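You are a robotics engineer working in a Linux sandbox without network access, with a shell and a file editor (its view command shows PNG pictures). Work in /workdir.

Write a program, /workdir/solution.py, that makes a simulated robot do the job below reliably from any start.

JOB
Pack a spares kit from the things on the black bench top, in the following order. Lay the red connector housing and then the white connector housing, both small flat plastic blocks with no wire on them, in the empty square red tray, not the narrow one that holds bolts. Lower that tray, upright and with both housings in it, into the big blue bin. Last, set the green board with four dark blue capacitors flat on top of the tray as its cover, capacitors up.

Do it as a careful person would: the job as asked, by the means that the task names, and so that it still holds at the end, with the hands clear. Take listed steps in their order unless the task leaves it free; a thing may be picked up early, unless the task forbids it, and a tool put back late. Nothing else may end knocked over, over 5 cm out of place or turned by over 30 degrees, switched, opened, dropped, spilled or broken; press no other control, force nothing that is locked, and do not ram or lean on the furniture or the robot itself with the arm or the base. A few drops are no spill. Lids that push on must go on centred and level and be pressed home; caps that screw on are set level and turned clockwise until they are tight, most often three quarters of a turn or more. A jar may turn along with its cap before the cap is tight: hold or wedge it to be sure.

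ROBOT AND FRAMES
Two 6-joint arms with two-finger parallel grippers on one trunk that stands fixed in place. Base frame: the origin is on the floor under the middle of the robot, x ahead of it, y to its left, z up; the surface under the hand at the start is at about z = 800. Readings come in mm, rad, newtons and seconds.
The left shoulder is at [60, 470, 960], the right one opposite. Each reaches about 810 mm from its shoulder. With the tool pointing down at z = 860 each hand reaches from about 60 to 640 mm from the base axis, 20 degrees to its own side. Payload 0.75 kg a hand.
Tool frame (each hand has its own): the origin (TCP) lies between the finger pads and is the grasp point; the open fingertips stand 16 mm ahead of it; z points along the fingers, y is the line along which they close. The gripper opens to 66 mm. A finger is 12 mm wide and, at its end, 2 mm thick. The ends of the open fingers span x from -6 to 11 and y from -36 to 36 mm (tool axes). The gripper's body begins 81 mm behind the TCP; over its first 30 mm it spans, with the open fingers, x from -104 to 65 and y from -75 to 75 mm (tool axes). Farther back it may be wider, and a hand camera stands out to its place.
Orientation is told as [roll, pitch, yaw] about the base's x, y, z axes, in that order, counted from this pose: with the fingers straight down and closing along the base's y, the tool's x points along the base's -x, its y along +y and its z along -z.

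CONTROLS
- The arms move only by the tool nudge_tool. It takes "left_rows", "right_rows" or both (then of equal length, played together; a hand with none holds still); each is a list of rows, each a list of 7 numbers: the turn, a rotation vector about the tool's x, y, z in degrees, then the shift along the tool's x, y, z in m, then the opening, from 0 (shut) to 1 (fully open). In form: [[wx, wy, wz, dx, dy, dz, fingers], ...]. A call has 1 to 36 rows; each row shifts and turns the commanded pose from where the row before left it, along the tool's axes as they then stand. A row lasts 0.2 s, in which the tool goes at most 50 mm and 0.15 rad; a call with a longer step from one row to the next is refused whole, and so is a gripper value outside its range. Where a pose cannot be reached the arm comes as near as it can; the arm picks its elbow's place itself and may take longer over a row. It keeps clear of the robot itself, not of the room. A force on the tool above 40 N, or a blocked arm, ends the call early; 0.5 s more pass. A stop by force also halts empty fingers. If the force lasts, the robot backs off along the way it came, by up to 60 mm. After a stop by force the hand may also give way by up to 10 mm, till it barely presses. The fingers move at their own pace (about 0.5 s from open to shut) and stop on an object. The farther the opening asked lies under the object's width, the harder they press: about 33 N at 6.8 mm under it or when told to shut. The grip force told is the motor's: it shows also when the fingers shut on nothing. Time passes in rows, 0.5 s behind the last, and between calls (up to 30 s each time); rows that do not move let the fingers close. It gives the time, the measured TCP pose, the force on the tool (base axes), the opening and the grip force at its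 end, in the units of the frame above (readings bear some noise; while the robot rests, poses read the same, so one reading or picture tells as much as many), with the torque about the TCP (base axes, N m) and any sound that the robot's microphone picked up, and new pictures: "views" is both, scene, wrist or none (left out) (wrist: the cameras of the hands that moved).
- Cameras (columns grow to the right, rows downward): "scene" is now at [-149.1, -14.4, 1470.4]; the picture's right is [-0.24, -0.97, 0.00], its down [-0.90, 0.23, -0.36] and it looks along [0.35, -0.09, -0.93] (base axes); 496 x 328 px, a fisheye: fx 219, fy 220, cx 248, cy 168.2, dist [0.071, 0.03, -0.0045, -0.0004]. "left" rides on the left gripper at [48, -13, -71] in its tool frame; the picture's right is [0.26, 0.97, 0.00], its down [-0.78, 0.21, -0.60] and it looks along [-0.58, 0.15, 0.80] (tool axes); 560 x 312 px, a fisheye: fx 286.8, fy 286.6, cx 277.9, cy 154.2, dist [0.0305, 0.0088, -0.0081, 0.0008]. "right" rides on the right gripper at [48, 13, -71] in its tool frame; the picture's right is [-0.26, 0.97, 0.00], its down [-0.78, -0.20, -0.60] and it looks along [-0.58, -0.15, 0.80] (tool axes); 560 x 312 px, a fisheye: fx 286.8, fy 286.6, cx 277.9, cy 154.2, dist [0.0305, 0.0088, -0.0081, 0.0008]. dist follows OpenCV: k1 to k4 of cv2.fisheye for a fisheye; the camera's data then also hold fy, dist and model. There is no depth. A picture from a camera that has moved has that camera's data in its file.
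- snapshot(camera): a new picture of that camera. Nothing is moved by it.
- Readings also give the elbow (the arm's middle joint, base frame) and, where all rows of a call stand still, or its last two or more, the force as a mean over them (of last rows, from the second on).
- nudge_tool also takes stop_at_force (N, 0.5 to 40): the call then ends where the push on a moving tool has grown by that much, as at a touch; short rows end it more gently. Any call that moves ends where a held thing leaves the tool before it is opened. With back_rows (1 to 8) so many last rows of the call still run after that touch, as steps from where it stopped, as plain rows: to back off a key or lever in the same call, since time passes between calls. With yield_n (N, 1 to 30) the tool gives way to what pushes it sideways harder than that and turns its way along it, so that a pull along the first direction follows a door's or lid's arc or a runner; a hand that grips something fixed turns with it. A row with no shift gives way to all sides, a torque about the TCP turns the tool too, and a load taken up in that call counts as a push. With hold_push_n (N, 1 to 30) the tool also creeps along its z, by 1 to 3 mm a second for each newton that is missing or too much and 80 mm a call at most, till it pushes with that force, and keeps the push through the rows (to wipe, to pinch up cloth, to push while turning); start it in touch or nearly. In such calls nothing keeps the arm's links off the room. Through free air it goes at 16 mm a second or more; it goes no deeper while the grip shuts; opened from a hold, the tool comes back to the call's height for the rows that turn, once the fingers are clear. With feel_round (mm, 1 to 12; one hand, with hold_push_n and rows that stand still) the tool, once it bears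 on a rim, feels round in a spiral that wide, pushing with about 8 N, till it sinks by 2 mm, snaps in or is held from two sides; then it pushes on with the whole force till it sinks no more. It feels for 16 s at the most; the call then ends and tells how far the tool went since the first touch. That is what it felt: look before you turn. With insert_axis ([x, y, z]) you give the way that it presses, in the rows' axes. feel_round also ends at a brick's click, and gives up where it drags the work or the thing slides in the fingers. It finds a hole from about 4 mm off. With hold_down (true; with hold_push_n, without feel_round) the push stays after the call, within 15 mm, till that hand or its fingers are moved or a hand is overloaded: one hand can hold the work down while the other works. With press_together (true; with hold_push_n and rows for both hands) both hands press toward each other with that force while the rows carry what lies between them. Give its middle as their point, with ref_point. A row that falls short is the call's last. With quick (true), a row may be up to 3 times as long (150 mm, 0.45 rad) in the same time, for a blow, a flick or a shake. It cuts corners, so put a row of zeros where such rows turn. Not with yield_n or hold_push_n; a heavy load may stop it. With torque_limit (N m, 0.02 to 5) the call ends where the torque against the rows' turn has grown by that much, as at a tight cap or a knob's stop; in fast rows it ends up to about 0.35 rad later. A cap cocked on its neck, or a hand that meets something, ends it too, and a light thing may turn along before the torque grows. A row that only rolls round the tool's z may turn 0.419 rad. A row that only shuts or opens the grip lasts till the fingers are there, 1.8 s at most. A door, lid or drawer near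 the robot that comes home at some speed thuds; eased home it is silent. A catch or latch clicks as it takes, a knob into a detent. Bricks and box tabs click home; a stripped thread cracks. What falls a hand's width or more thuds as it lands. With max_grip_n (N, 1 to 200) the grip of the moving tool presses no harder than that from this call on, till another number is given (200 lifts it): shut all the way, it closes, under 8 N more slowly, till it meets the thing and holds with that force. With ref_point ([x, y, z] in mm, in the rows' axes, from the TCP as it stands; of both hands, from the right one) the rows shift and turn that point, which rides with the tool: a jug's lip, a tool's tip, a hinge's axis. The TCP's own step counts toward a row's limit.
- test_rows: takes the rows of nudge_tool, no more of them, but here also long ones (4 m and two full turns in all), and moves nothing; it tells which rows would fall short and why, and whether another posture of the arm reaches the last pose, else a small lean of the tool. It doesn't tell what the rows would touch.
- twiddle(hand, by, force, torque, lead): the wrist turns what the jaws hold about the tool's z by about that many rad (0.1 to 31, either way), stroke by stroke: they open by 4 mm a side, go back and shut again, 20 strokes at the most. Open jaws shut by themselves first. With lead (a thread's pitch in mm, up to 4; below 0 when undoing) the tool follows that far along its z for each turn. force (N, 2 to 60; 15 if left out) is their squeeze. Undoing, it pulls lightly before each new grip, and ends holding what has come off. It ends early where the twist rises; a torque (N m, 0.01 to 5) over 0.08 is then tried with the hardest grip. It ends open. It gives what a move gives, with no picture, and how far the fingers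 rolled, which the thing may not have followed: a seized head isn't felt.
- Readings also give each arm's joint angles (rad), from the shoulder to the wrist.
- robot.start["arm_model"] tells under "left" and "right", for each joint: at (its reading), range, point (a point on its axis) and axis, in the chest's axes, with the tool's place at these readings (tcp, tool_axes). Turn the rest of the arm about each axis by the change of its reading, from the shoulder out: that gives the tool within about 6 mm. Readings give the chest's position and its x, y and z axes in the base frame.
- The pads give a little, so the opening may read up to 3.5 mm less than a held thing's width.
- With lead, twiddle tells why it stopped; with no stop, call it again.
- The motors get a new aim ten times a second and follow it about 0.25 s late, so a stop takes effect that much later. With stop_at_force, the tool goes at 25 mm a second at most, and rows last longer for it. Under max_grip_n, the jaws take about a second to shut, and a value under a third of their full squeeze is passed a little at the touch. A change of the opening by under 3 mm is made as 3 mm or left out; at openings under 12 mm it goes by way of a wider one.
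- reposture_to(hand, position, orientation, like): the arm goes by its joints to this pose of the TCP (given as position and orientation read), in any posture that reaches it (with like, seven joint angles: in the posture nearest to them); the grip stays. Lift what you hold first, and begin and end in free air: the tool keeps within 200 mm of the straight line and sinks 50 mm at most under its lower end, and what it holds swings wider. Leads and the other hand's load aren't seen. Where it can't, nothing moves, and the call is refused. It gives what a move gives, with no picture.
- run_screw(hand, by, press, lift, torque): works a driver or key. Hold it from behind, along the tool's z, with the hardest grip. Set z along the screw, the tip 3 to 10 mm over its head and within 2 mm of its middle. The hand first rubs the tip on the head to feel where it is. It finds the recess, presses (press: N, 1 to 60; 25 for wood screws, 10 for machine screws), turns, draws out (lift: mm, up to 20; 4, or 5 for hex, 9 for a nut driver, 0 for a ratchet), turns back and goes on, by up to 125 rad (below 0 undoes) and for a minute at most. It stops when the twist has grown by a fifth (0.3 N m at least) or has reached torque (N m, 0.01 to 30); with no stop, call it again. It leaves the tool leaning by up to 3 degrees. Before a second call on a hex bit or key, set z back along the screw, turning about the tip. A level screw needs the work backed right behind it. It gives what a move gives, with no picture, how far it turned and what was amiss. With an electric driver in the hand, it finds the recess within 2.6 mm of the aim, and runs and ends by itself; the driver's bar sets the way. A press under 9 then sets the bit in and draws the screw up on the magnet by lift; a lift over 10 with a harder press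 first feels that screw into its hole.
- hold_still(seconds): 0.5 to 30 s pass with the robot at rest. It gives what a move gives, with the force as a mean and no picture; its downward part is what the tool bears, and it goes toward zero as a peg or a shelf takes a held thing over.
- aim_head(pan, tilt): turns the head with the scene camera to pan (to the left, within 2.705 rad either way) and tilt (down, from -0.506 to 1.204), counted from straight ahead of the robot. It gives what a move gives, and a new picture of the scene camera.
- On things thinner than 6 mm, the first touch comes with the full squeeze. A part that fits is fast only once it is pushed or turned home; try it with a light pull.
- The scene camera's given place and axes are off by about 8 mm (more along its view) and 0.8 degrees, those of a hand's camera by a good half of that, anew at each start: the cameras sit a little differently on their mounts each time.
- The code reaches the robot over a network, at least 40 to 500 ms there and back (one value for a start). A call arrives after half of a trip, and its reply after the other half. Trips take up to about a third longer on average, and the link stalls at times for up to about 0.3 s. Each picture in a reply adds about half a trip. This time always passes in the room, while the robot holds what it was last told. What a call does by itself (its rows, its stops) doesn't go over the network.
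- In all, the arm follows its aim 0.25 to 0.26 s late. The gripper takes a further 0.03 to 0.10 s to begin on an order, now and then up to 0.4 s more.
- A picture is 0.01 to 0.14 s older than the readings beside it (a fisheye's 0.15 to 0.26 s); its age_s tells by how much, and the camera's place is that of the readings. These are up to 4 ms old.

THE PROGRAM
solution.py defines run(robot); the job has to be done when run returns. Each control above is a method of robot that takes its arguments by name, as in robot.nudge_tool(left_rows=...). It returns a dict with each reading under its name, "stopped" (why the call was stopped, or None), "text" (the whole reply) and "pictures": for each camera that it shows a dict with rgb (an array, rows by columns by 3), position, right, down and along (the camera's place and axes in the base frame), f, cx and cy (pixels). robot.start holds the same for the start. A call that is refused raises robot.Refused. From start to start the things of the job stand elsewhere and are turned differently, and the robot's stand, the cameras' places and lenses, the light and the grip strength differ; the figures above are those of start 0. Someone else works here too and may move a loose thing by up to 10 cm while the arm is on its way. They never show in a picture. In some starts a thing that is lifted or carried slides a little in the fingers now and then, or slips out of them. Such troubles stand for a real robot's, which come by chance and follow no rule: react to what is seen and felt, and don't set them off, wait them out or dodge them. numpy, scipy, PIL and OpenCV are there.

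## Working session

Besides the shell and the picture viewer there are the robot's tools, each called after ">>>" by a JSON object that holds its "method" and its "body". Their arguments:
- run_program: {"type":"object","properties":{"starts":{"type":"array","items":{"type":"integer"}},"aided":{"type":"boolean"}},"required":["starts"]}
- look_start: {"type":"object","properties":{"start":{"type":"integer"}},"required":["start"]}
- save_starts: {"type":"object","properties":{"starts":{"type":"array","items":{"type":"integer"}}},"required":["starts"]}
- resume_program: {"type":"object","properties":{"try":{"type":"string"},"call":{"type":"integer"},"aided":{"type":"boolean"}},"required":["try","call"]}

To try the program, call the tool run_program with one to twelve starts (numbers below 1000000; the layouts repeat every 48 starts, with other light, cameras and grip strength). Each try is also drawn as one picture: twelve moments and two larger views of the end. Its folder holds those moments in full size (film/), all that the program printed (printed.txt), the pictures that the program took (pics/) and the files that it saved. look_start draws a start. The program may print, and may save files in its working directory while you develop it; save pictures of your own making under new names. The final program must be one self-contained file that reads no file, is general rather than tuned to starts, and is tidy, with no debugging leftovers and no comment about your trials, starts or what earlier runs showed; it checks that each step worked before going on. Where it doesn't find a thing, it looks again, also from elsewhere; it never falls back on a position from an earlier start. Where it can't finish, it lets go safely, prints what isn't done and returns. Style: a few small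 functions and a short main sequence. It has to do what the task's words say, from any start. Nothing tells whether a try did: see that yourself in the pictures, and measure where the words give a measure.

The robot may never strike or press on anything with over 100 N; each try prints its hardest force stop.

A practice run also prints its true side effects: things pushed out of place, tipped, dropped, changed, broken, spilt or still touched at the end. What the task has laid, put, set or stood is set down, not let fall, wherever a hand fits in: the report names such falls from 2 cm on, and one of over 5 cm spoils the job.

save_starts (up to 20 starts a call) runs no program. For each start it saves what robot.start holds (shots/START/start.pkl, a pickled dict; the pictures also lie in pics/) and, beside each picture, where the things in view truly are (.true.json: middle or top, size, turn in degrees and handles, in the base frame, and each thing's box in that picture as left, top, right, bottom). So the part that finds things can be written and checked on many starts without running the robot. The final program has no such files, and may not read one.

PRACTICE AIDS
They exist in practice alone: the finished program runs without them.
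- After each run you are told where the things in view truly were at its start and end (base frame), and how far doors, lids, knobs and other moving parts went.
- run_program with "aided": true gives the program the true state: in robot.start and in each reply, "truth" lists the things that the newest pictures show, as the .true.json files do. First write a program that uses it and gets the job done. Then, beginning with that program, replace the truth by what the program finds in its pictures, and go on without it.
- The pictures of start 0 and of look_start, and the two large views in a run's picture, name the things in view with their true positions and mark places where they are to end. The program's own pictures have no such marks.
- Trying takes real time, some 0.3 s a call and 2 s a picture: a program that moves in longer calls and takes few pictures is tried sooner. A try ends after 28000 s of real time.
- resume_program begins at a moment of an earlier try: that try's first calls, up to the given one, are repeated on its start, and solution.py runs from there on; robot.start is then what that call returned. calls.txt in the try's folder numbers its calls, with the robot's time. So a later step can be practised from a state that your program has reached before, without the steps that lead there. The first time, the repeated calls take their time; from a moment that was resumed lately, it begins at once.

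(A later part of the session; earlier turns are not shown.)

```bash
cd /workdir && cat mk.sh && wc -l src/*.py && cat src/d_arm.py
```

```text
cat src/[a-f]_*.py > lib.py
cat lib.py dbg.py > solution.py
  117 src/a_geom.py
  135 src/b_shapes.py
  195 src/c_vision.py
  202 src/d_arm.py
  186 src/e_bench.py
  246 src/f_job.py
 1081 total
# ---------------------------------------------------------------- the arms

class Arm:
    """One arm. It takes and gives true poses: the readings, corrected by what its camera has seen."""

    def __init__(self, robot, side):
        self.robot, self.side = robot, side
        start = robot.start
        self.shoulder = np.add(start["arm_model"][side]["point"][1], start["chest position"])
        self.home = shift(250, 0.85 * self.shoulder[1], 1050) @ DOWN
        self.twist, self.rise = np.eye(4), 0.0
        self.setbacks = []
        self.read(start)
        self.command, self.opening, self.astray = self.reading, WIDEST, False
        self.mount = inv(self.reading) @ camera_pose(start["pictures"][side])

    def read(self, reply):
        self.reading = shift(*reply[self.side + "_position"])
        orientation = Rotation.from_euler("xyz", reply[self.side + "_orientation"])
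        self.reading[:3, :3] = orientation.as_matrix() @ DOWN[:3, :3]
        self.gap, self.joints = reply[self.side + "_finger_gap"], list(reply[self.side + "_joint angles"])

    def swing(self, pose):
        """The turn of the whole arm about its shoulder."""
        return turn(z=self.bearing(apply(pose, (0, 0, -WRIST))))

    def error(self, pose):
        """What takes a read pose to the true one. It stems from the joints, and so swings round with the arm."""
        swing = self.swing(pose)
        return shift(z=self.rise) @ about(pose[:3, 3], swing @ self.twist @ swing.T)

    def as_true(self, pose):
        return self.error(pose) @ pose

    def as_read(self, pose):
        return inv(self.error(inv(self.error(pose)) @ pose)) @ pose

    @property
    def pose(self):
        return self.as_true(self.reading)

    @property
    def lead(self):
        return (self.command - self.reading)[:3, 3]

    def bearing(self, point):
        return np.arctan2(*(point - self.shoulder)[1::-1])

    def span(self, pose):
        """The way from the shoulder to the wrist centre."""
        return apply(self.as_read(pose), (0, 0, -WRIST)) - self.shoulder

    def posture(self, pose):
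        """The wrist's x and y, the TCP's z, the tool's lean in its own axes, its yaw from the arm's bearing."""
        wrist, upright = apply(pose, (0, 0, -WRIST)), pose @ DOWN
        yaw = yaw_of(upright)
        lean = lean_of((turn(z=-yaw) @ upright)[:3, 2])
        return np.r_[wrist[:2], pose[2, 3], lean[:2], wrap(yaw - self.bearing(wrist))]

    def pose_in(self, posture):
        x, y, z, lean_x, lean_y, yaw = posture
        tool = turn(z=yaw + self.bearing(np.array([x, y, 0]))) @ turn(lean_x, lean_y) @ DOWN
        return shift(*(WRIST * tool[:2, 2] + (x, y)), z) @ tool

    def strain(self, pose):
        """How near the pose takes the arm to a limit or to a straight wrist; from 1 on it is too near."""
        span = self.span(pose)
        if not 200 < norm(span) < REACH - 8:
            return np.inf
        slope = np.arccos(norm(span) / 606) - np.arcsin(span[2] / norm(span))
        forearm = np.r_[np.cos(slope) * span[:2] / norm(span[:2]), -np.sin(slope)]
        bend = np.arccos(forearm @ pose[:3, 2])
        return max(norm(span) / (REACH - 8), abs(self.posture(pose)[5]) / 2.7, 0.4 / bend, bend / 2.05)

    def misgiving(self, pose):
        """How like the pose is to those in which something has gone wrong."""
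        return sum(max(0, 1.5 - 3 * norm(rotvec(inv(pose) @ bad))) for bad in self.setbacks if apart(pose, bad) < 30)

    def raised(self, pose, height):
        """The pose at this height or above, drawn toward the shoulder as far as the reach demands."""
        pose = shift(z=max(0, height - pose[2, 3])) @ pose
        x, y, z = self.span(pose)
        excess = max(0, 1 - np.sqrt(REACH ** 2 - z ** 2) / np.hypot(x, y))
        return shift(-excess * x, -excess * y) @ pose

    def route(self, start, end, pace):
        """Poses on a smooth way that stays in reach, and keeps a held thing as level as at both ends."""
        start, end = self.posture(start), self.posture(end)
        for count in itertools.count(1):
            shares = (1 - np.cos(np.linspace(0, np.pi, count + 1))) / 2
            path = [self.raised(self.pose_in(start + (end - start) * share), 0) for share in shares]
            steps = [inv(before) @ after for before, after in zip(path, path[1:])]
            if all(norm(step[:3, 3]) < 48 * pace and norm(rotvec(step)) < 0.145 for step in steps):
                return path[1:]

    def play(self, commands, **options):
        """Take the commanded pose through these. Returns the last reply."""
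        rows = []
        for before, after in zip([self.command] + commands, commands):
            step = inv(before) @ after
            rows.append([*np.degrees(rotvec(step)), *(step[:3, 3] / 1000), self.opening / WIDEST])
        for first in range(0, len(rows), 36):
            reply = self.robot.nudge_tool(**{self.side + "_rows": np.array(rows[first:first + 36]).tolist()},
                                          **options)
            self.read(reply)
            if reply["stopped"] or "out of reach" in reply["text"]:
                self.command, self.astray = self.reading, True
                raise Failed(f"the {self.side} arm stopped short: {reply['stopped'] or 'out of reach'}")
        self.command = commands[-1]
        return reply

    def go(self, *poses, pace=1.0):
        legs = zip([self.as_true(self.command), *poses], poses)
        self.play([self.as_read(pose) for start, end in legs for pose in self.route(start, end, pace)])

    def lift(self, height):
        """Rise straight up. The joints' friction pulls a rising hand inward, so the command leads outward."""
        start = self.as_true(self.command)
        if start[2, 3] < height - 5:
            span = self.span(start)[:2]
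            start = shift(*(4 * span / norm(span)), 15) @ start
            self.go(start, shift(z=max(0, height - start[2, 3])) @ start, pace=0.6)

    def travel(self, pose, height=SAFE):
        """Go up to the height, across, and down to the pose."""
        self.lift(height)
        self.go(self.raised(pose, height))
        if pose[2, 3] < height:
            self.go(pose, pace=0.6)

    def lower(self, pose):
        """Come down in short steps, until there or until the hand bears on something, and then ease off.

        The command keeps its lead over the hand. Returns how far above the pose the hand ended.
        """
        sideways = np.clip(self.lead[:2], -8, 8)
        while (above := self.pose[2, 3] - pose[2, 3]) > 1.5 and self.lead[2] > -4:
            if above > 5:
                sideways = np.clip(self.lead[:2], -8, 8)
            self.go(shift(*sideways, self.lead[2] + max(0, above - 10)) @ pose, pace=0.2)
        if self.lead[2] < -2:
            self.go(shift(z=4 - self.lead[2]) @ self.as_true(self.command))
        return above

    def reset(self, pose):
        """Go by the joints to a pose in free air; the commanded pose is then known exactly."""
        aim = self.as_read(pose)
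        orientation = Rotation.from_matrix((aim @ DOWN)[:3, :3]).as_euler("xyz")
        self.read(self.robot.reposture_to(hand=self.side, position=aim[:3, 3].tolist(),
                                          orientation=orientation.tolist(), like=self.joints))
        self.command, self.astray = aim, False

    def regain(self):
        """After a move that stopped short, rise clear and take up a known command again."""
        if self.astray:
            self.lift(self.pose[2, 3] + 50)
            self.reset(self.raised(self.pose, self.pose[2, 3] + 15))

    def park(self):
        if apart(self.pose, self.home) > 40 or self.pose[2, 3] < SAFE:
            self.travel(self.home)

    def grip(self, opening, force=FIRM):
        self.opening = min(opening, WIDEST)
        self.play([self.command] * 2, max_grip_n=force)

    def view(self, screens=()):
        picture = self.play([self.command], views="wrist")["pictures"][self.side]
        fingers = both_fingers(FINGER_FRONT, self.gap) + both_fingers(FINGER_BACK, self.gap)
        return View(picture, self.pose @ self.mount, [*screens, *(apply(self.pose, body) for body in fingers)])

    def vantage(self, shape, point):
        """A pose from which the hand's camera has the whole of a thing at this point before it."""
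        distance = 160 + 0.33 * shape.size.max()
        poses = [shift(*point) @ turn(z=self.bearing(point)) @ turn(y=-pitch)
                 @ shift(20 - 0.42 * distance, 0, distance) @ DOWN for pitch in np.arange(0, 0.7, 0.1)]
        return next((pose for pose in poses if self.strain(pose) < 0.99), self.raised(poses[-1], SAFE))

    def level(self, seen, level):
        """Correct the readings so that a thing seen standing at this level does so. Returns its pose."""
        upright = turn(*-lean_of(seen[:3, 2]))
        levelled = about(self.pose[:3, 3], upright) @ seen
        step = level - levelled[2, 3]
        if abs(self.rise + step) > 9:
            return seen
        swing = self.swing(self.reading)
        self.twist, self.rise = swing.T @ upright @ swing @ self.twist, self.rise + step
        return shift(z=step) @ levelled

    def calibrate_mount(self):
        """Find where the camera truly sits, from the open fingers against the room's bright wall."""
        for pitch in (1.1, 1.25, 0.95):
            self.go(shift(380, 0.64 * self.shoulder[1], 1150) @ turn(y=-pitch) @ DOWN)
            view = View(self.view().picture, self.mount)
            fingers = fit(view, FINGERS, np.eye(4), self.mount[:3, 3],
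                          np.array([0.006, 0.006, 0.006, 6, 6, 8]), (25, 18, 10, 5, 3, 2))
            if fingers.fitting > 0.8:
                self.mount = inv(fingers.pose) @ self.mount
                return
        print(f"The {self.side} camera does not make out its fingers; its place is taken as given.")
```

```bash
cd /workdir && cat src/f_job.py
```

```text
# ---------------------------------------------------------------- planning

# effort: how awkward and tight the move is; goal: the pose in which the thing is set down;
# aside: whether that is a spot on the bench, not the thing's seat.
Plan = namedtuple("Plan", "effort shape arm grasp goal aside", defaults=[None] * 4 + [False])


def easier(plan, other):
    return other if other.effort < plan.effort else plan


def seats(bench, shape):
    step = STEPS[shape]
    support = bench.places[step.support]
    return [shift(*support[:3, 3]) @ turn(z=yaw_of(support)) @ seat for seat in step.seats]


def loaded_hand(shape, grasp):
    """Points of the hand, open for the release, and of the thing in it, in the tool's frame."""
    load = np.vstack([lattice(*block) for block in shape.blocks])
    return np.vstack([hand_points(grasp.release), apply(inv(grasp.pose), load)])


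def effort(bench, arm, tool, points, leaving_out):
    strain = arm.strain(tool)
    room = bench.room(apply(tool, points), leaving_out) if strain < 1 else 0
    return 3 * strain ** 16 + (7 / room) ** 2 + arm.misgiving(tool) if room > 2 else np.inf


def best_goal(bench, arm, shape, grasp, goals):
    """The easiest of the goals for a thing held in this grasp, as (effort, goal). The less it turns, the better."""
    points, leaving_out = loaded_hand(shape, grasp), [shape] if shape in HOUSINGS else [shape, TRAY, *HOUSINGS]
    efforts = [effort(bench, arm, goal @ grasp.pose, points, leaving_out)
               + 0.1 * abs(yaw_of(inv(bench.places[shape]) @ goal)) for goal in goals]
    return min(efforts), goals[np.argmin(efforts)]


def plan_move(bench, shape, place, goals):
    """The easiest way for either hand to take the thing from the place to one of the goals."""
    best = Plan(np.inf)
    for arm, grasp in itertools.product(bench.arms, shape.grasps):
        taking = grasp.cost + effort(bench, arm, place @ grasp.pose, hand_points(grasp.opening), [shape])
        if taking < best.effort:
            setting, goal = best_goal(bench, arm, shape, grasp, goals)
            best = easier(best, Plan(taking + setting, shape, arm, grasp, goal))
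    return best


def plan_aside(bench, shape):
    """The easiest move to a free spot between the arms from which the thing's seat can be reached."""
    body = np.vstack([lattice(*block, step=20) for block in shape.blocks])
    spots = []
    for x, y, heading in itertools.product(range(20, 161, 20), range(-60, 141, 20), headings(8)):
        spot = shift(bench.front + x, y, BENCH) @ heading
        points = apply(spot, body)
        room = min(bench.room(points, [shape]), points[:, 0].min() - bench.front + 30)
        way = max(norm((spot @ shape.grasps[0].pose)[:3, 3] - arm.shoulder) for arm in bench.arms)
        if room > 12:
            spots.append((way + 1500 / room, 50 / room, spot))
    best = Plan(np.inf)
    for _, cost, spot in sorted(spots, key=lambda option: option[0])[:30]:
        first = plan_move(bench, shape, bench.places[shape], [spot])
        if cost + first.effort < best.effort:
            second = plan_move(bench, shape, spot, seats(bench, shape))
            best = easier(best, first._replace(effort=cost + first.effort + second.effort, aside=True))
    return best


def plan_step(bench, shape):
    """The next move toward the thing's seat: all the way, unless no hand reaches both ends with ease.

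    After a mishap the bin is first cleared of the board, and of the tray if that lacks a housing.
    """
    for hindrance in (BOARD, TRAY)[:1 + (shape in HOUSINGS)]:
        if bench.over(BIN, bench.places[hindrance]) and (plan := plan_aside(bench, hindrance)).arm:
            return plan
    plan = plan_move(bench, shape, bench.find(shape), seats(bench, shape))
    return plan if plan.effort < 7 else easier(plan, plan_aside(bench, shape))


# ---------------------------------------------------------------- handling

def holding(arm, grasp):
    return arm.opening == 0 and grasp.gaps[0] < arm.gap < grasp.gaps[1]


def pick(bench, arm, shape, grasp):
    """Hover over the thing until it is seen where expected, then come down and grip it."""
    bench.use(arm)
    arm.opening = grasp.opening
    for _ in range(3):
        expected = bench.places[shape]
        arm.travel(shift(z=grasp.hover) @ expected @ grasp.pose)
        seen = bench.sight(arm, shape, expected)
        if seen is None or apart(seen, expected) > 26 or abs(yaw_of(inv(expected) @ seen)) > 0.3:
            raise Failed(f"the {shape.name} is not where it was")
        if apart(seen @ grasp.pose, expected @ grasp.pose) < 5:
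            break
    if arm.lower(seen @ grasp.pose @ shift(z=-grasp.creep)) > 6:
        raise Failed(f"the fingers met something above the {shape.name}")
    if grasp.creep:
        arm.grip(grasp.opening / 2)
        arm.lower(seen @ grasp.pose)
    arm.grip(0, grasp.force)
    if not holding(arm, grasp):
        raise Failed(f"the fingers missed the {shape.name}")


def carry(bench, arm, shape, grasp, tool):
    """Take the held thing above this pose of the tool, no higher than what is on the way demands."""
    points = loaded_hand(shape, grasp)
    for top in (TRAY_HEIGHT, BOARD_HEIGHT, BIN_HEIGHT):
        height = BENCH + top + 12 + grasp.pose[2, 3]
        way = arm.route(arm.raised(arm.pose, height), arm.raised(tool, height), 0.4)
        if all(bench.room(apply(pose, points), [shape]) > 10 for pose in way):
            break
    gripped = arm.gap
    arm.lift(height + SAG)
    if arm.gap > gripped + 0.7:
        raise Failed(f"the {shape.name} has tipped in the fingers")
    arm.travel(arm.raised(tool, height + SAG), height + SAG)
    if not holding(arm, grasp):
        raise Failed(f"the {shape.name} slipped out of the fingers")


def best_seat(bench, arm, shape, grasp):
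    setting, goal = best_goal(bench, arm, shape, grasp, seats(bench, shape))
    if setting == np.inf:
        raise Failed(f"the {shape.name}'s place has gone out of reach")
    return goal


def approach(bench, arm, shape, grasp):
    """Carry the thing over the near rim of what it goes into, until that is seen where expected."""
    landmark = STEPS[shape].landmark
    for _ in range(3):
        tool, expected = best_seat(bench, arm, shape, grasp) @ grasp.pose, bench.places[landmark]
        back = 0.45 * landmark.size[0] * tool[:2, 0] / norm(tool[:2, 0])
        carry(bench, arm, shape, grasp, shift(*back, landmark.size[2]) @ tool)
        held = shape, arm.pose @ inv(grasp.pose)
        # Where hand and load hide the outline, the earlier, whole view stands if the colours agree with it.
        agreed = mismatch(arm.view(bench.screens(landmark, held)), landmark, expected) < 0.13
        seen = None if agreed and landmark is BIN else bench.sight(arm, landmark, expected, held=held)
        if agreed if seen is None else apart(seen, expected) < 15:
            return
    raise Failed(f"the {landmark.name} is not where it was")


def set_down(bench, arm, shape, grasp, goal, slack):
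    """Lower the held thing onto the goal, and let go if it comes to bear within the slack above it."""
    tool = goal @ grasp.pose
    carry(bench, arm, shape, grasp, tool)
    arm.go(shift(z=28) @ tool, pace=0.5)
    if arm.lower(shift(z=-1) @ tool) > slack:
        raise Failed(f"the {shape.name} does not come down")
    arm.grip(grasp.release)
    bench.settle(shape, goal)
    arm.lift(SAFE)


def put_back(bench, arm, shape, grasp):
    """After a mishap: set down what is still in the hand where it was taken, and open the fingers."""
    for _ in range(3):
        if holding(arm, grasp):
            with contextlib.suppress(Failed):
                arm.regain()
                set_down(bench, arm, shape, grasp, bench.places[shape], np.inf)
    if arm.opening == 0:  # shut on nothing: the thing is to be sought below the hand
        bench.settle(shape, bench.standing(shape, arm.pose @ inv(grasp.pose)))
    arm.grip(max(arm.gap, grasp.release))


def rehearse(bench, arm, tool):
    """See the tray from the posture in which the hand will cover it, as the hand's error varies with posture."""
    bench.use(arm)
    arm.travel(tool)
    expected = bench.places[TRAY]
    seen = bench.sight(arm, TRAY, expected)
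    if seen is None or apart(seen, expected) > 26:
        raise Failed("the tray is not where it was")
    bench.places[BIN] = shift(*(seen - expected)[:2, 3]) @ bench.places[BIN]


def move(bench, plan):
    _, shape, arm, grasp, goal, aside = plan
    try:
        if shape is BOARD and not bench.over(BIN, bench.places[BOARD]) and not aside:
            rehearse(bench, arm, shift(z=grasp.hover) @ goal @ grasp.pose)
        pick(bench, arm, shape, grasp)
        if not aside:
            approach(bench, arm, shape, grasp)
            goal = best_seat(bench, arm, shape, grasp)
        set_down(bench, arm, shape, grasp, goal, 18)
    except (Failed, bench.robot.Refused):
        arm.setbacks += [arm.pose, goal @ grasp.pose]
        put_back(bench, arm, shape, grasp)
        raise
    if not aside:
        bench.laid.append(shape)


# ---------------------------------------------------------------- the job

def pending(bench):
    """The things whose steps are open: from the first that was not set down in its turn or has not stayed."""
    bench.laid = list(itertools.takewhile(bench.seated, bench.laid))
    return list(STEPS)[len(bench.laid):]


def pack(bench):
    """Do the first step that is still open, look at what it did, and so on until none is left."""
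    moved = None
    for _ in range(20):
        try:
            for arm in bench.arms:
                arm.regain()
            bench.review(moved) if moved else bench.survey()
            if not pending(bench):
                return
            shape = pending(bench)[0]
            plan = plan_step(bench, shape)
            moved = plan.shape or shape
            if plan.arm:
                move(bench, plan)
            elif bench.seated(shape):
                bench.laid.append(shape)  # it has fallen into place, out of the fingers' reach
            elif shape is BOARD:
                bench.laid.remove(TRAY)   # it may stand too near the bin's wall to be covered
            else:
                raise Failed(f"no hand can move the {shape.name}")
        except (Failed, bench.robot.Refused) as trouble:
            print(f"Trying again: {trouble}.")


def run(robot):
    bench = Bench(robot, [Arm(robot, "left"), Arm(robot, "right")])
    try:
        pack(bench)
    except Lost as trouble:
        print(f"Giving up: {trouble}.")
    for arm in bench.arms:
        with contextlib.suppress(Failed, robot.Refused):
            arm.regain()
            arm.park()
    for shape in pending(bench):
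        print(f"Not done: the {shape.name} is not laid in its place.")
```

```bash
cd /workdir && cat src/a_geom.py src/b_shapes.py
```

```text
"""Pack a spares kit: two housings into the tray, the tray into the bin, the board on top.

Lengths are in mm, angles in rad, poses are 4 x 4 matrices in the base frame.
A thing's pose has its origin in the middle of its underside.
"""
import contextlib
import itertools
from collections import namedtuple

import cv2
import numpy as np
from numpy.linalg import inv, norm
from scipy.optimize import least_squares
from scipy.spatial.transform import Rotation

BENCH = 800.0                           # height of the bench top
BENCH_AREA = ((150, 620), (-560, 560))  # x and y spans in which loose things are sought
PLINTH = (184.0, 840.0)                 # x and z of the edge of the robot's own base, which the hands shun
SAFE = 950.0                            # height of the TCP at which an empty hand clears all things
SAG = 32.0                              # how far a rising hand may stay below its command
TIP = 16.0                              # fingertips ahead of the TCP
WRIST = 200.0                           # wrist centre behind the TCP
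REACH = 580.0                           # shoulder to wrist centre; farther out, friction reads as force
WIDEST = 66.0                           # full opening of the gripper
FIRM, GENTLE = 200, 6                   # limits of the grip force, in N
DOWN = np.diag([-1.0, 1.0, -1.0, 1.0])  # fingers down, closing along y


class Failed(Exception):
    """A step did not work, and may be tried again."""


class Lost(Exception):
    """A thing is nowhere to be seen."""


# ---------------------------------------------------------------- geometry

def shift(x=0.0, y=0.0, z=0.0):
    pose = np.eye(4)
    pose[:3, 3] = x, y, z
    return pose


def turn(x=0.0, y=0.0, z=0.0):
    pose = np.eye(4)
    pose[:3, :3] = cv2.Rodrigues(np.array([x, y, z], float))[0]
    return pose


def about(point, rotation):
    return shift(*point) @ rotation @ shift(*-point)


def rotvec(pose):
    return Rotation.from_matrix(pose[:3, :3]).as_rotvec()


def apply(pose, points):
    return np.asarray(points, float) @ pose[:3, :3].T + pose[:3, 3]


def wrap(angle, period=2 * np.pi):
    return (angle + period / 2) % period - period / 2


def lean_of(axis):
    """Rotation vector that takes the vertical onto this axis."""
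    side = np.cross([0, 0, 1], axis)
    return side / (norm(side) + 1e-12) * np.arctan2(norm(side), axis[2])


def yaw_of(pose):
    level = turn(*-lean_of(pose[:3, 2])) @ pose
    return np.arctan2(level[1, 0], level[0, 0])


def tilt_of(pose):
    return norm(lean_of(pose[:3, 2]))


def apart(a, b):
    """Level distance between two poses."""
    return norm(a[:2, 3] - b[:2, 3])


def around(pose, distance):
    """The part of the bench within this distance of the pose, as x and y spans."""
    return [np.clip((middle - distance, middle + distance), *span) + (0, 5)
            for middle, span in zip(pose[:2, 3], BENCH_AREA)]


def ring(length, width, radius, z, centre=(0, 0)):
    """Points round a level rectangle with rounded corners."""
    points = []
    for quarter, corner in enumerate([(1, 1), (-1, 1), (-1, -1), (1, -1)]):
        middle = centre + np.multiply(corner, (length / 2 - radius, width / 2 - radius))
        for angle in (quarter + np.linspace(0, 1, 5 if radius else 1)) * np.pi / 2:
            points.append([*(middle + radius * np.array([np.cos(angle), np.sin(angle)])), z])
    return np.array(points)


def prism(length, width, radius, low, high, centre=(0, 0)):
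    return np.vstack([ring(length, width, radius, z, centre) for z in (low, high)])


def lattice(centre, half, step=10):
    """Points that fill a box."""
    axes = [np.linspace(c - h, c + h, int(2 * h / step) + 2) for c, h in zip(centre, half)]
    return np.stack(np.meshgrid(*axes), -1).reshape(-1, 3)


def both_fingers(points, gap):
    """One finger's points, given from its pad outward, for both sides of the gap."""
    return [(np.array(points, float) + (0, gap / 2, 0)) * (1, side, 1) for side in (1, -1)]


# ---------------------------------------------------------------- the things and the hand

def whiteness(r, g, b):
    """High where it is bright and without tint; glare turns the red housing a pale pink, which must not count."""
    purity = 2 * np.min([r, g, b], 0) - np.max([r, g, b], 0) - 4 * np.maximum(r - g - 18, 0)
    return np.maximum(purity, 0) ** 3 / 4e4


# Each colour is a function of red, green and blue, with the levels for "surely not" and "surely".
COLOURS = {
    "red": (lambda r, g, b: r - g, 15, 45),
    "pink": (lambda r, g, b: np.minimum(np.minimum(r - g, 3 * (b - g) + 15), 110), 25, 60),
    "white": (whiteness, 20, 80),
    "blue": (lambda r, g, b: np.minimum(b - r, 80), 25, 60),
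    "green": (lambda r, g, b: g - b / 2, 48, 75),
    "violet": (lambda r, g, b: b - g, 20, 50),
    "lid": (lambda r, g, b: g - b, -50, -20),
    "dark": (lambda r, g, b: -np.clip(np.max([r, g, b], 0), 75, 135), -135, -75),
}

# pose: the tool in the thing's frame; hover: height above it for the last look;
# opening, release: of the fingers; gaps: between which they read when they hold the thing;
# creep: the last of the way in, for which there is room only with the fingers half shut.
Grasp = namedtuple("Grasp", "pose hover opening release gaps force cost creep", defaults=[0])


class Shape:
    """A thing's model.

    parts: (colour, corner points of a convex body, number of outline samples)
    faces: (colour, level outline, width of the unlike border round it), for the coarse search
    blocks: (centre, half size) of boxes that the hand has to keep clear of
    masts: convex bodies that hide the outline of the first part
    forms: the other shapes in which it may show
    """

    def __init__(self, name, parts, faces=(), blocks=(), grasps=(), masts=(), forms=(), period=np.pi, lowest=-1):
        self.name, self.parts, self.faces, self.blocks, self.grasps = name, parts, faces, blocks, grasps
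        self.masts, self.forms, self.period, self.lowest = masts, forms, period, lowest
        self.size = np.ptp(np.vstack([part[1] for part in parts]), axis=0)


def headings(count):
    return [turn(z=2 * np.pi * index / count) for index in range(count)]


def housing_shape(name, colour, shown):
    """A housing is pinched across its width or, failing that, its length, fingertips near the bench.

    It may lie flat or on its side. shown: how far down from the top its sides may have its colour.
    """
    grasps = [Grasp(heading @ shift(z=max(6 * pitch, -12 * pitch) - 0.5) @ turn(y=pitch) @ shift(z=TIP) @ DOWN,
                    28, width + 20, width + 8, (4, width + 8), FIRM, 2 * abs(pitch) + width / 20)
              for heading, width in zip(headings(4), (14, 28, 14, 28))
              for pitch in (0, -0.22, 0.22, -0.42, 0.42, -0.6, 0.6)]
    usual, *others = ([(colour, prism(28, width, 0, (1 - share) * height, height), 40)]
                      for width, height in ((14, 9), (9, 14)) for share in shown)
    return Shape(name, usual, [(colour, ring(30, 16, 0, 7), 9)], [((0, 0, 4.5), (14, 7, 4.5))], grasps,
                 forms=[Shape(name, parts) for parts in others])


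def tray_grasps():
    """The tray is pinched deep in the middle of a wall, the fingers leaning as the wall does.

    The grip is gentle: a hard one would jerk a sagging tray level and flick the housings out.
    """
    return [Grasp(heading @ shift(0, -wall, TRAY_HEIGHT) @ turn(x=0.37) @ shift(z=9 * abs(pitch) - 20.5)
                  @ turn(y=pitch) @ shift(z=TIP) @ side @ DOWN, 43, 26, 24, (0.5, 7), GENTLE, 3 * abs(pitch), 5)
            for heading, wall in zip(headings(4), (49.5, 52, 49.5, 52))
            for side in headings(2) for pitch in (0, -0.2, 0.2, -0.4, 0.4)]


def board_grasps():
    """The board is taken across its capacitors, a finger in the notch between each pair."""
    return [Grasp(shift(*CLUSTER, BOARD_HEIGHT - 25) @ heading @ turn(y=pitch) @ shift(z=TIP) @ DOWN,
                  42, WIDEST, WIDEST, (50, 64.5), FIRM, 10 * abs(pitch))
            for heading in headings(4) for pitch in (0, -0.18, 0.18)]


def walls(length, width, thickness, height):
    along = [((0, side * (width - thickness) / 2, height / 2), (length / 2, thickness / 2, height / 2))
             for side in (1, -1)]
    across = [((side * (length - thickness) / 2, 0, height / 2), (thickness / 2, width / 2, height / 2))
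              for side in (1, -1)]
    return along + across


def hand_points(opening):
    """Points all over the fingers, their rail and the camera's mount, in the tool's frame."""
    finger = []
    for depth in range(-16, 82, 6):
        width, thickness = (np.interp(depth, (-16, 14, 46), sizes) for sizes in ((6, 15, 28), (2, 15, 26)))
        finger += itertools.product((-width, 0, width), (0, thickness / 2, thickness), [-depth])
    body = [((0, 0, -96), (25, 75, 15)), ((-20, 0, -96), (85, 30, 15)), ((52, 0, -78), (13, 25, 12))]
    return np.vstack(both_fingers(finger, opening) + [lattice(*box, step=14) for box in body])


TRAY_FLOOR, TRAY_HEIGHT, BIN_FLOOR, BIN_HEIGHT, BOARD_HEIGHT = 3.0, 22.0, 4.0, 80.0, 51.0
CAPACITORS = np.array([(-37.6, -4.0), (-38.6, 30.0), (-4.6, -6.0), (-4.6, 29.0)])
CLUSTER = CAPACITORS.mean(axis=0)

RED = housing_shape("red housing", "pink", [1])
WHITE = housing_shape("white housing", "white", [0, 1])
TRAY = Shape("tray",
             [("red", np.vstack([prism(118.7, 113.7, 19, 20.5, TRAY_HEIGHT), ring(81, 76, 5, 0)]), 80)],
             [("red", ring(118, 113, 19, TRAY_HEIGHT), 14)], walls(118, 113, 16, TRAY_HEIGHT), tray_grasps())
BIN = Shape("bin",
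            [("blue", np.vstack([prism(214, 274, 19, 78.5, BIN_HEIGHT), ring(180, 240, 8, 0)]), 100)],
            [("blue", ring(214, 274, 19, BIN_HEIGHT), 20)], walls(214, 274, 14, BIN_HEIGHT))
BOARD = Shape("board",
              [("green", prism(126, 106, 0, 1, 2.6), 80)]
              + [("lid", ring(22.8, 22.8, 11.4, 50.8, centre), 16) for centre in CAPACITORS],
              [("green", ring(126, 106, 0, 2), 12), ("violet", ring(66, 66, 16, 48, CLUSTER), 12)],
              [((0, 0, 9), (63, 53, 9)), ((*CLUSTER, 25.5), (33, 33, 25.5))], board_grasps(),
              [prism(35, 35, 17.5, 2, 52, centre) for centre in CAPACITORS], period=2 * np.pi)
HOUSINGS = (RED, WHITE)

FINGER_END = [(6, 2, 16), (6, 0, 16), (-3.8, 0, 16), (12.1, 14.9, -14), (-21.5, 4.9, -34)]
FINGER_FRONT = FINGER_END + [(15, 21, -28), (15, 3, -28), (-21.5, 25, -34)]
FINGER_BACK = [(x, y, z) for x in (17, -30) for y, z in ((3, -28), (36, -28), (3, -60), (45, -60))]
FINGERS = Shape("fingers", [("dark", end, 60) for end in both_fingers(FINGER_END, WIDEST)], lowest=-13)

# support: what the thing goes in or on; seats: its good poses there; play: how far from the support's
# middle it may end; landmark: what is looked at before it is set down.
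Step = namedtuple("Step", "support seats play landmark")
IN_TRAY = Step(TRAY, [side @ shift(17, 0, TRAY_FLOOR) @ heading for side in headings(8) for heading in headings(12)],
               (40, 38), TRAY)
STEPS = {
    RED: IN_TRAY,
    WHITE: IN_TRAY,
    TRAY: Step(BIN, [shift(0, y, BIN_FLOOR) @ heading for y in (-38, 38) for heading in headings(4)], (40, 70), BIN),
    BOARD: Step(TRAY, [shift(z=TRAY_HEIGHT) @ heading for heading in headings(2)], (8, 8), BIN),
}
```

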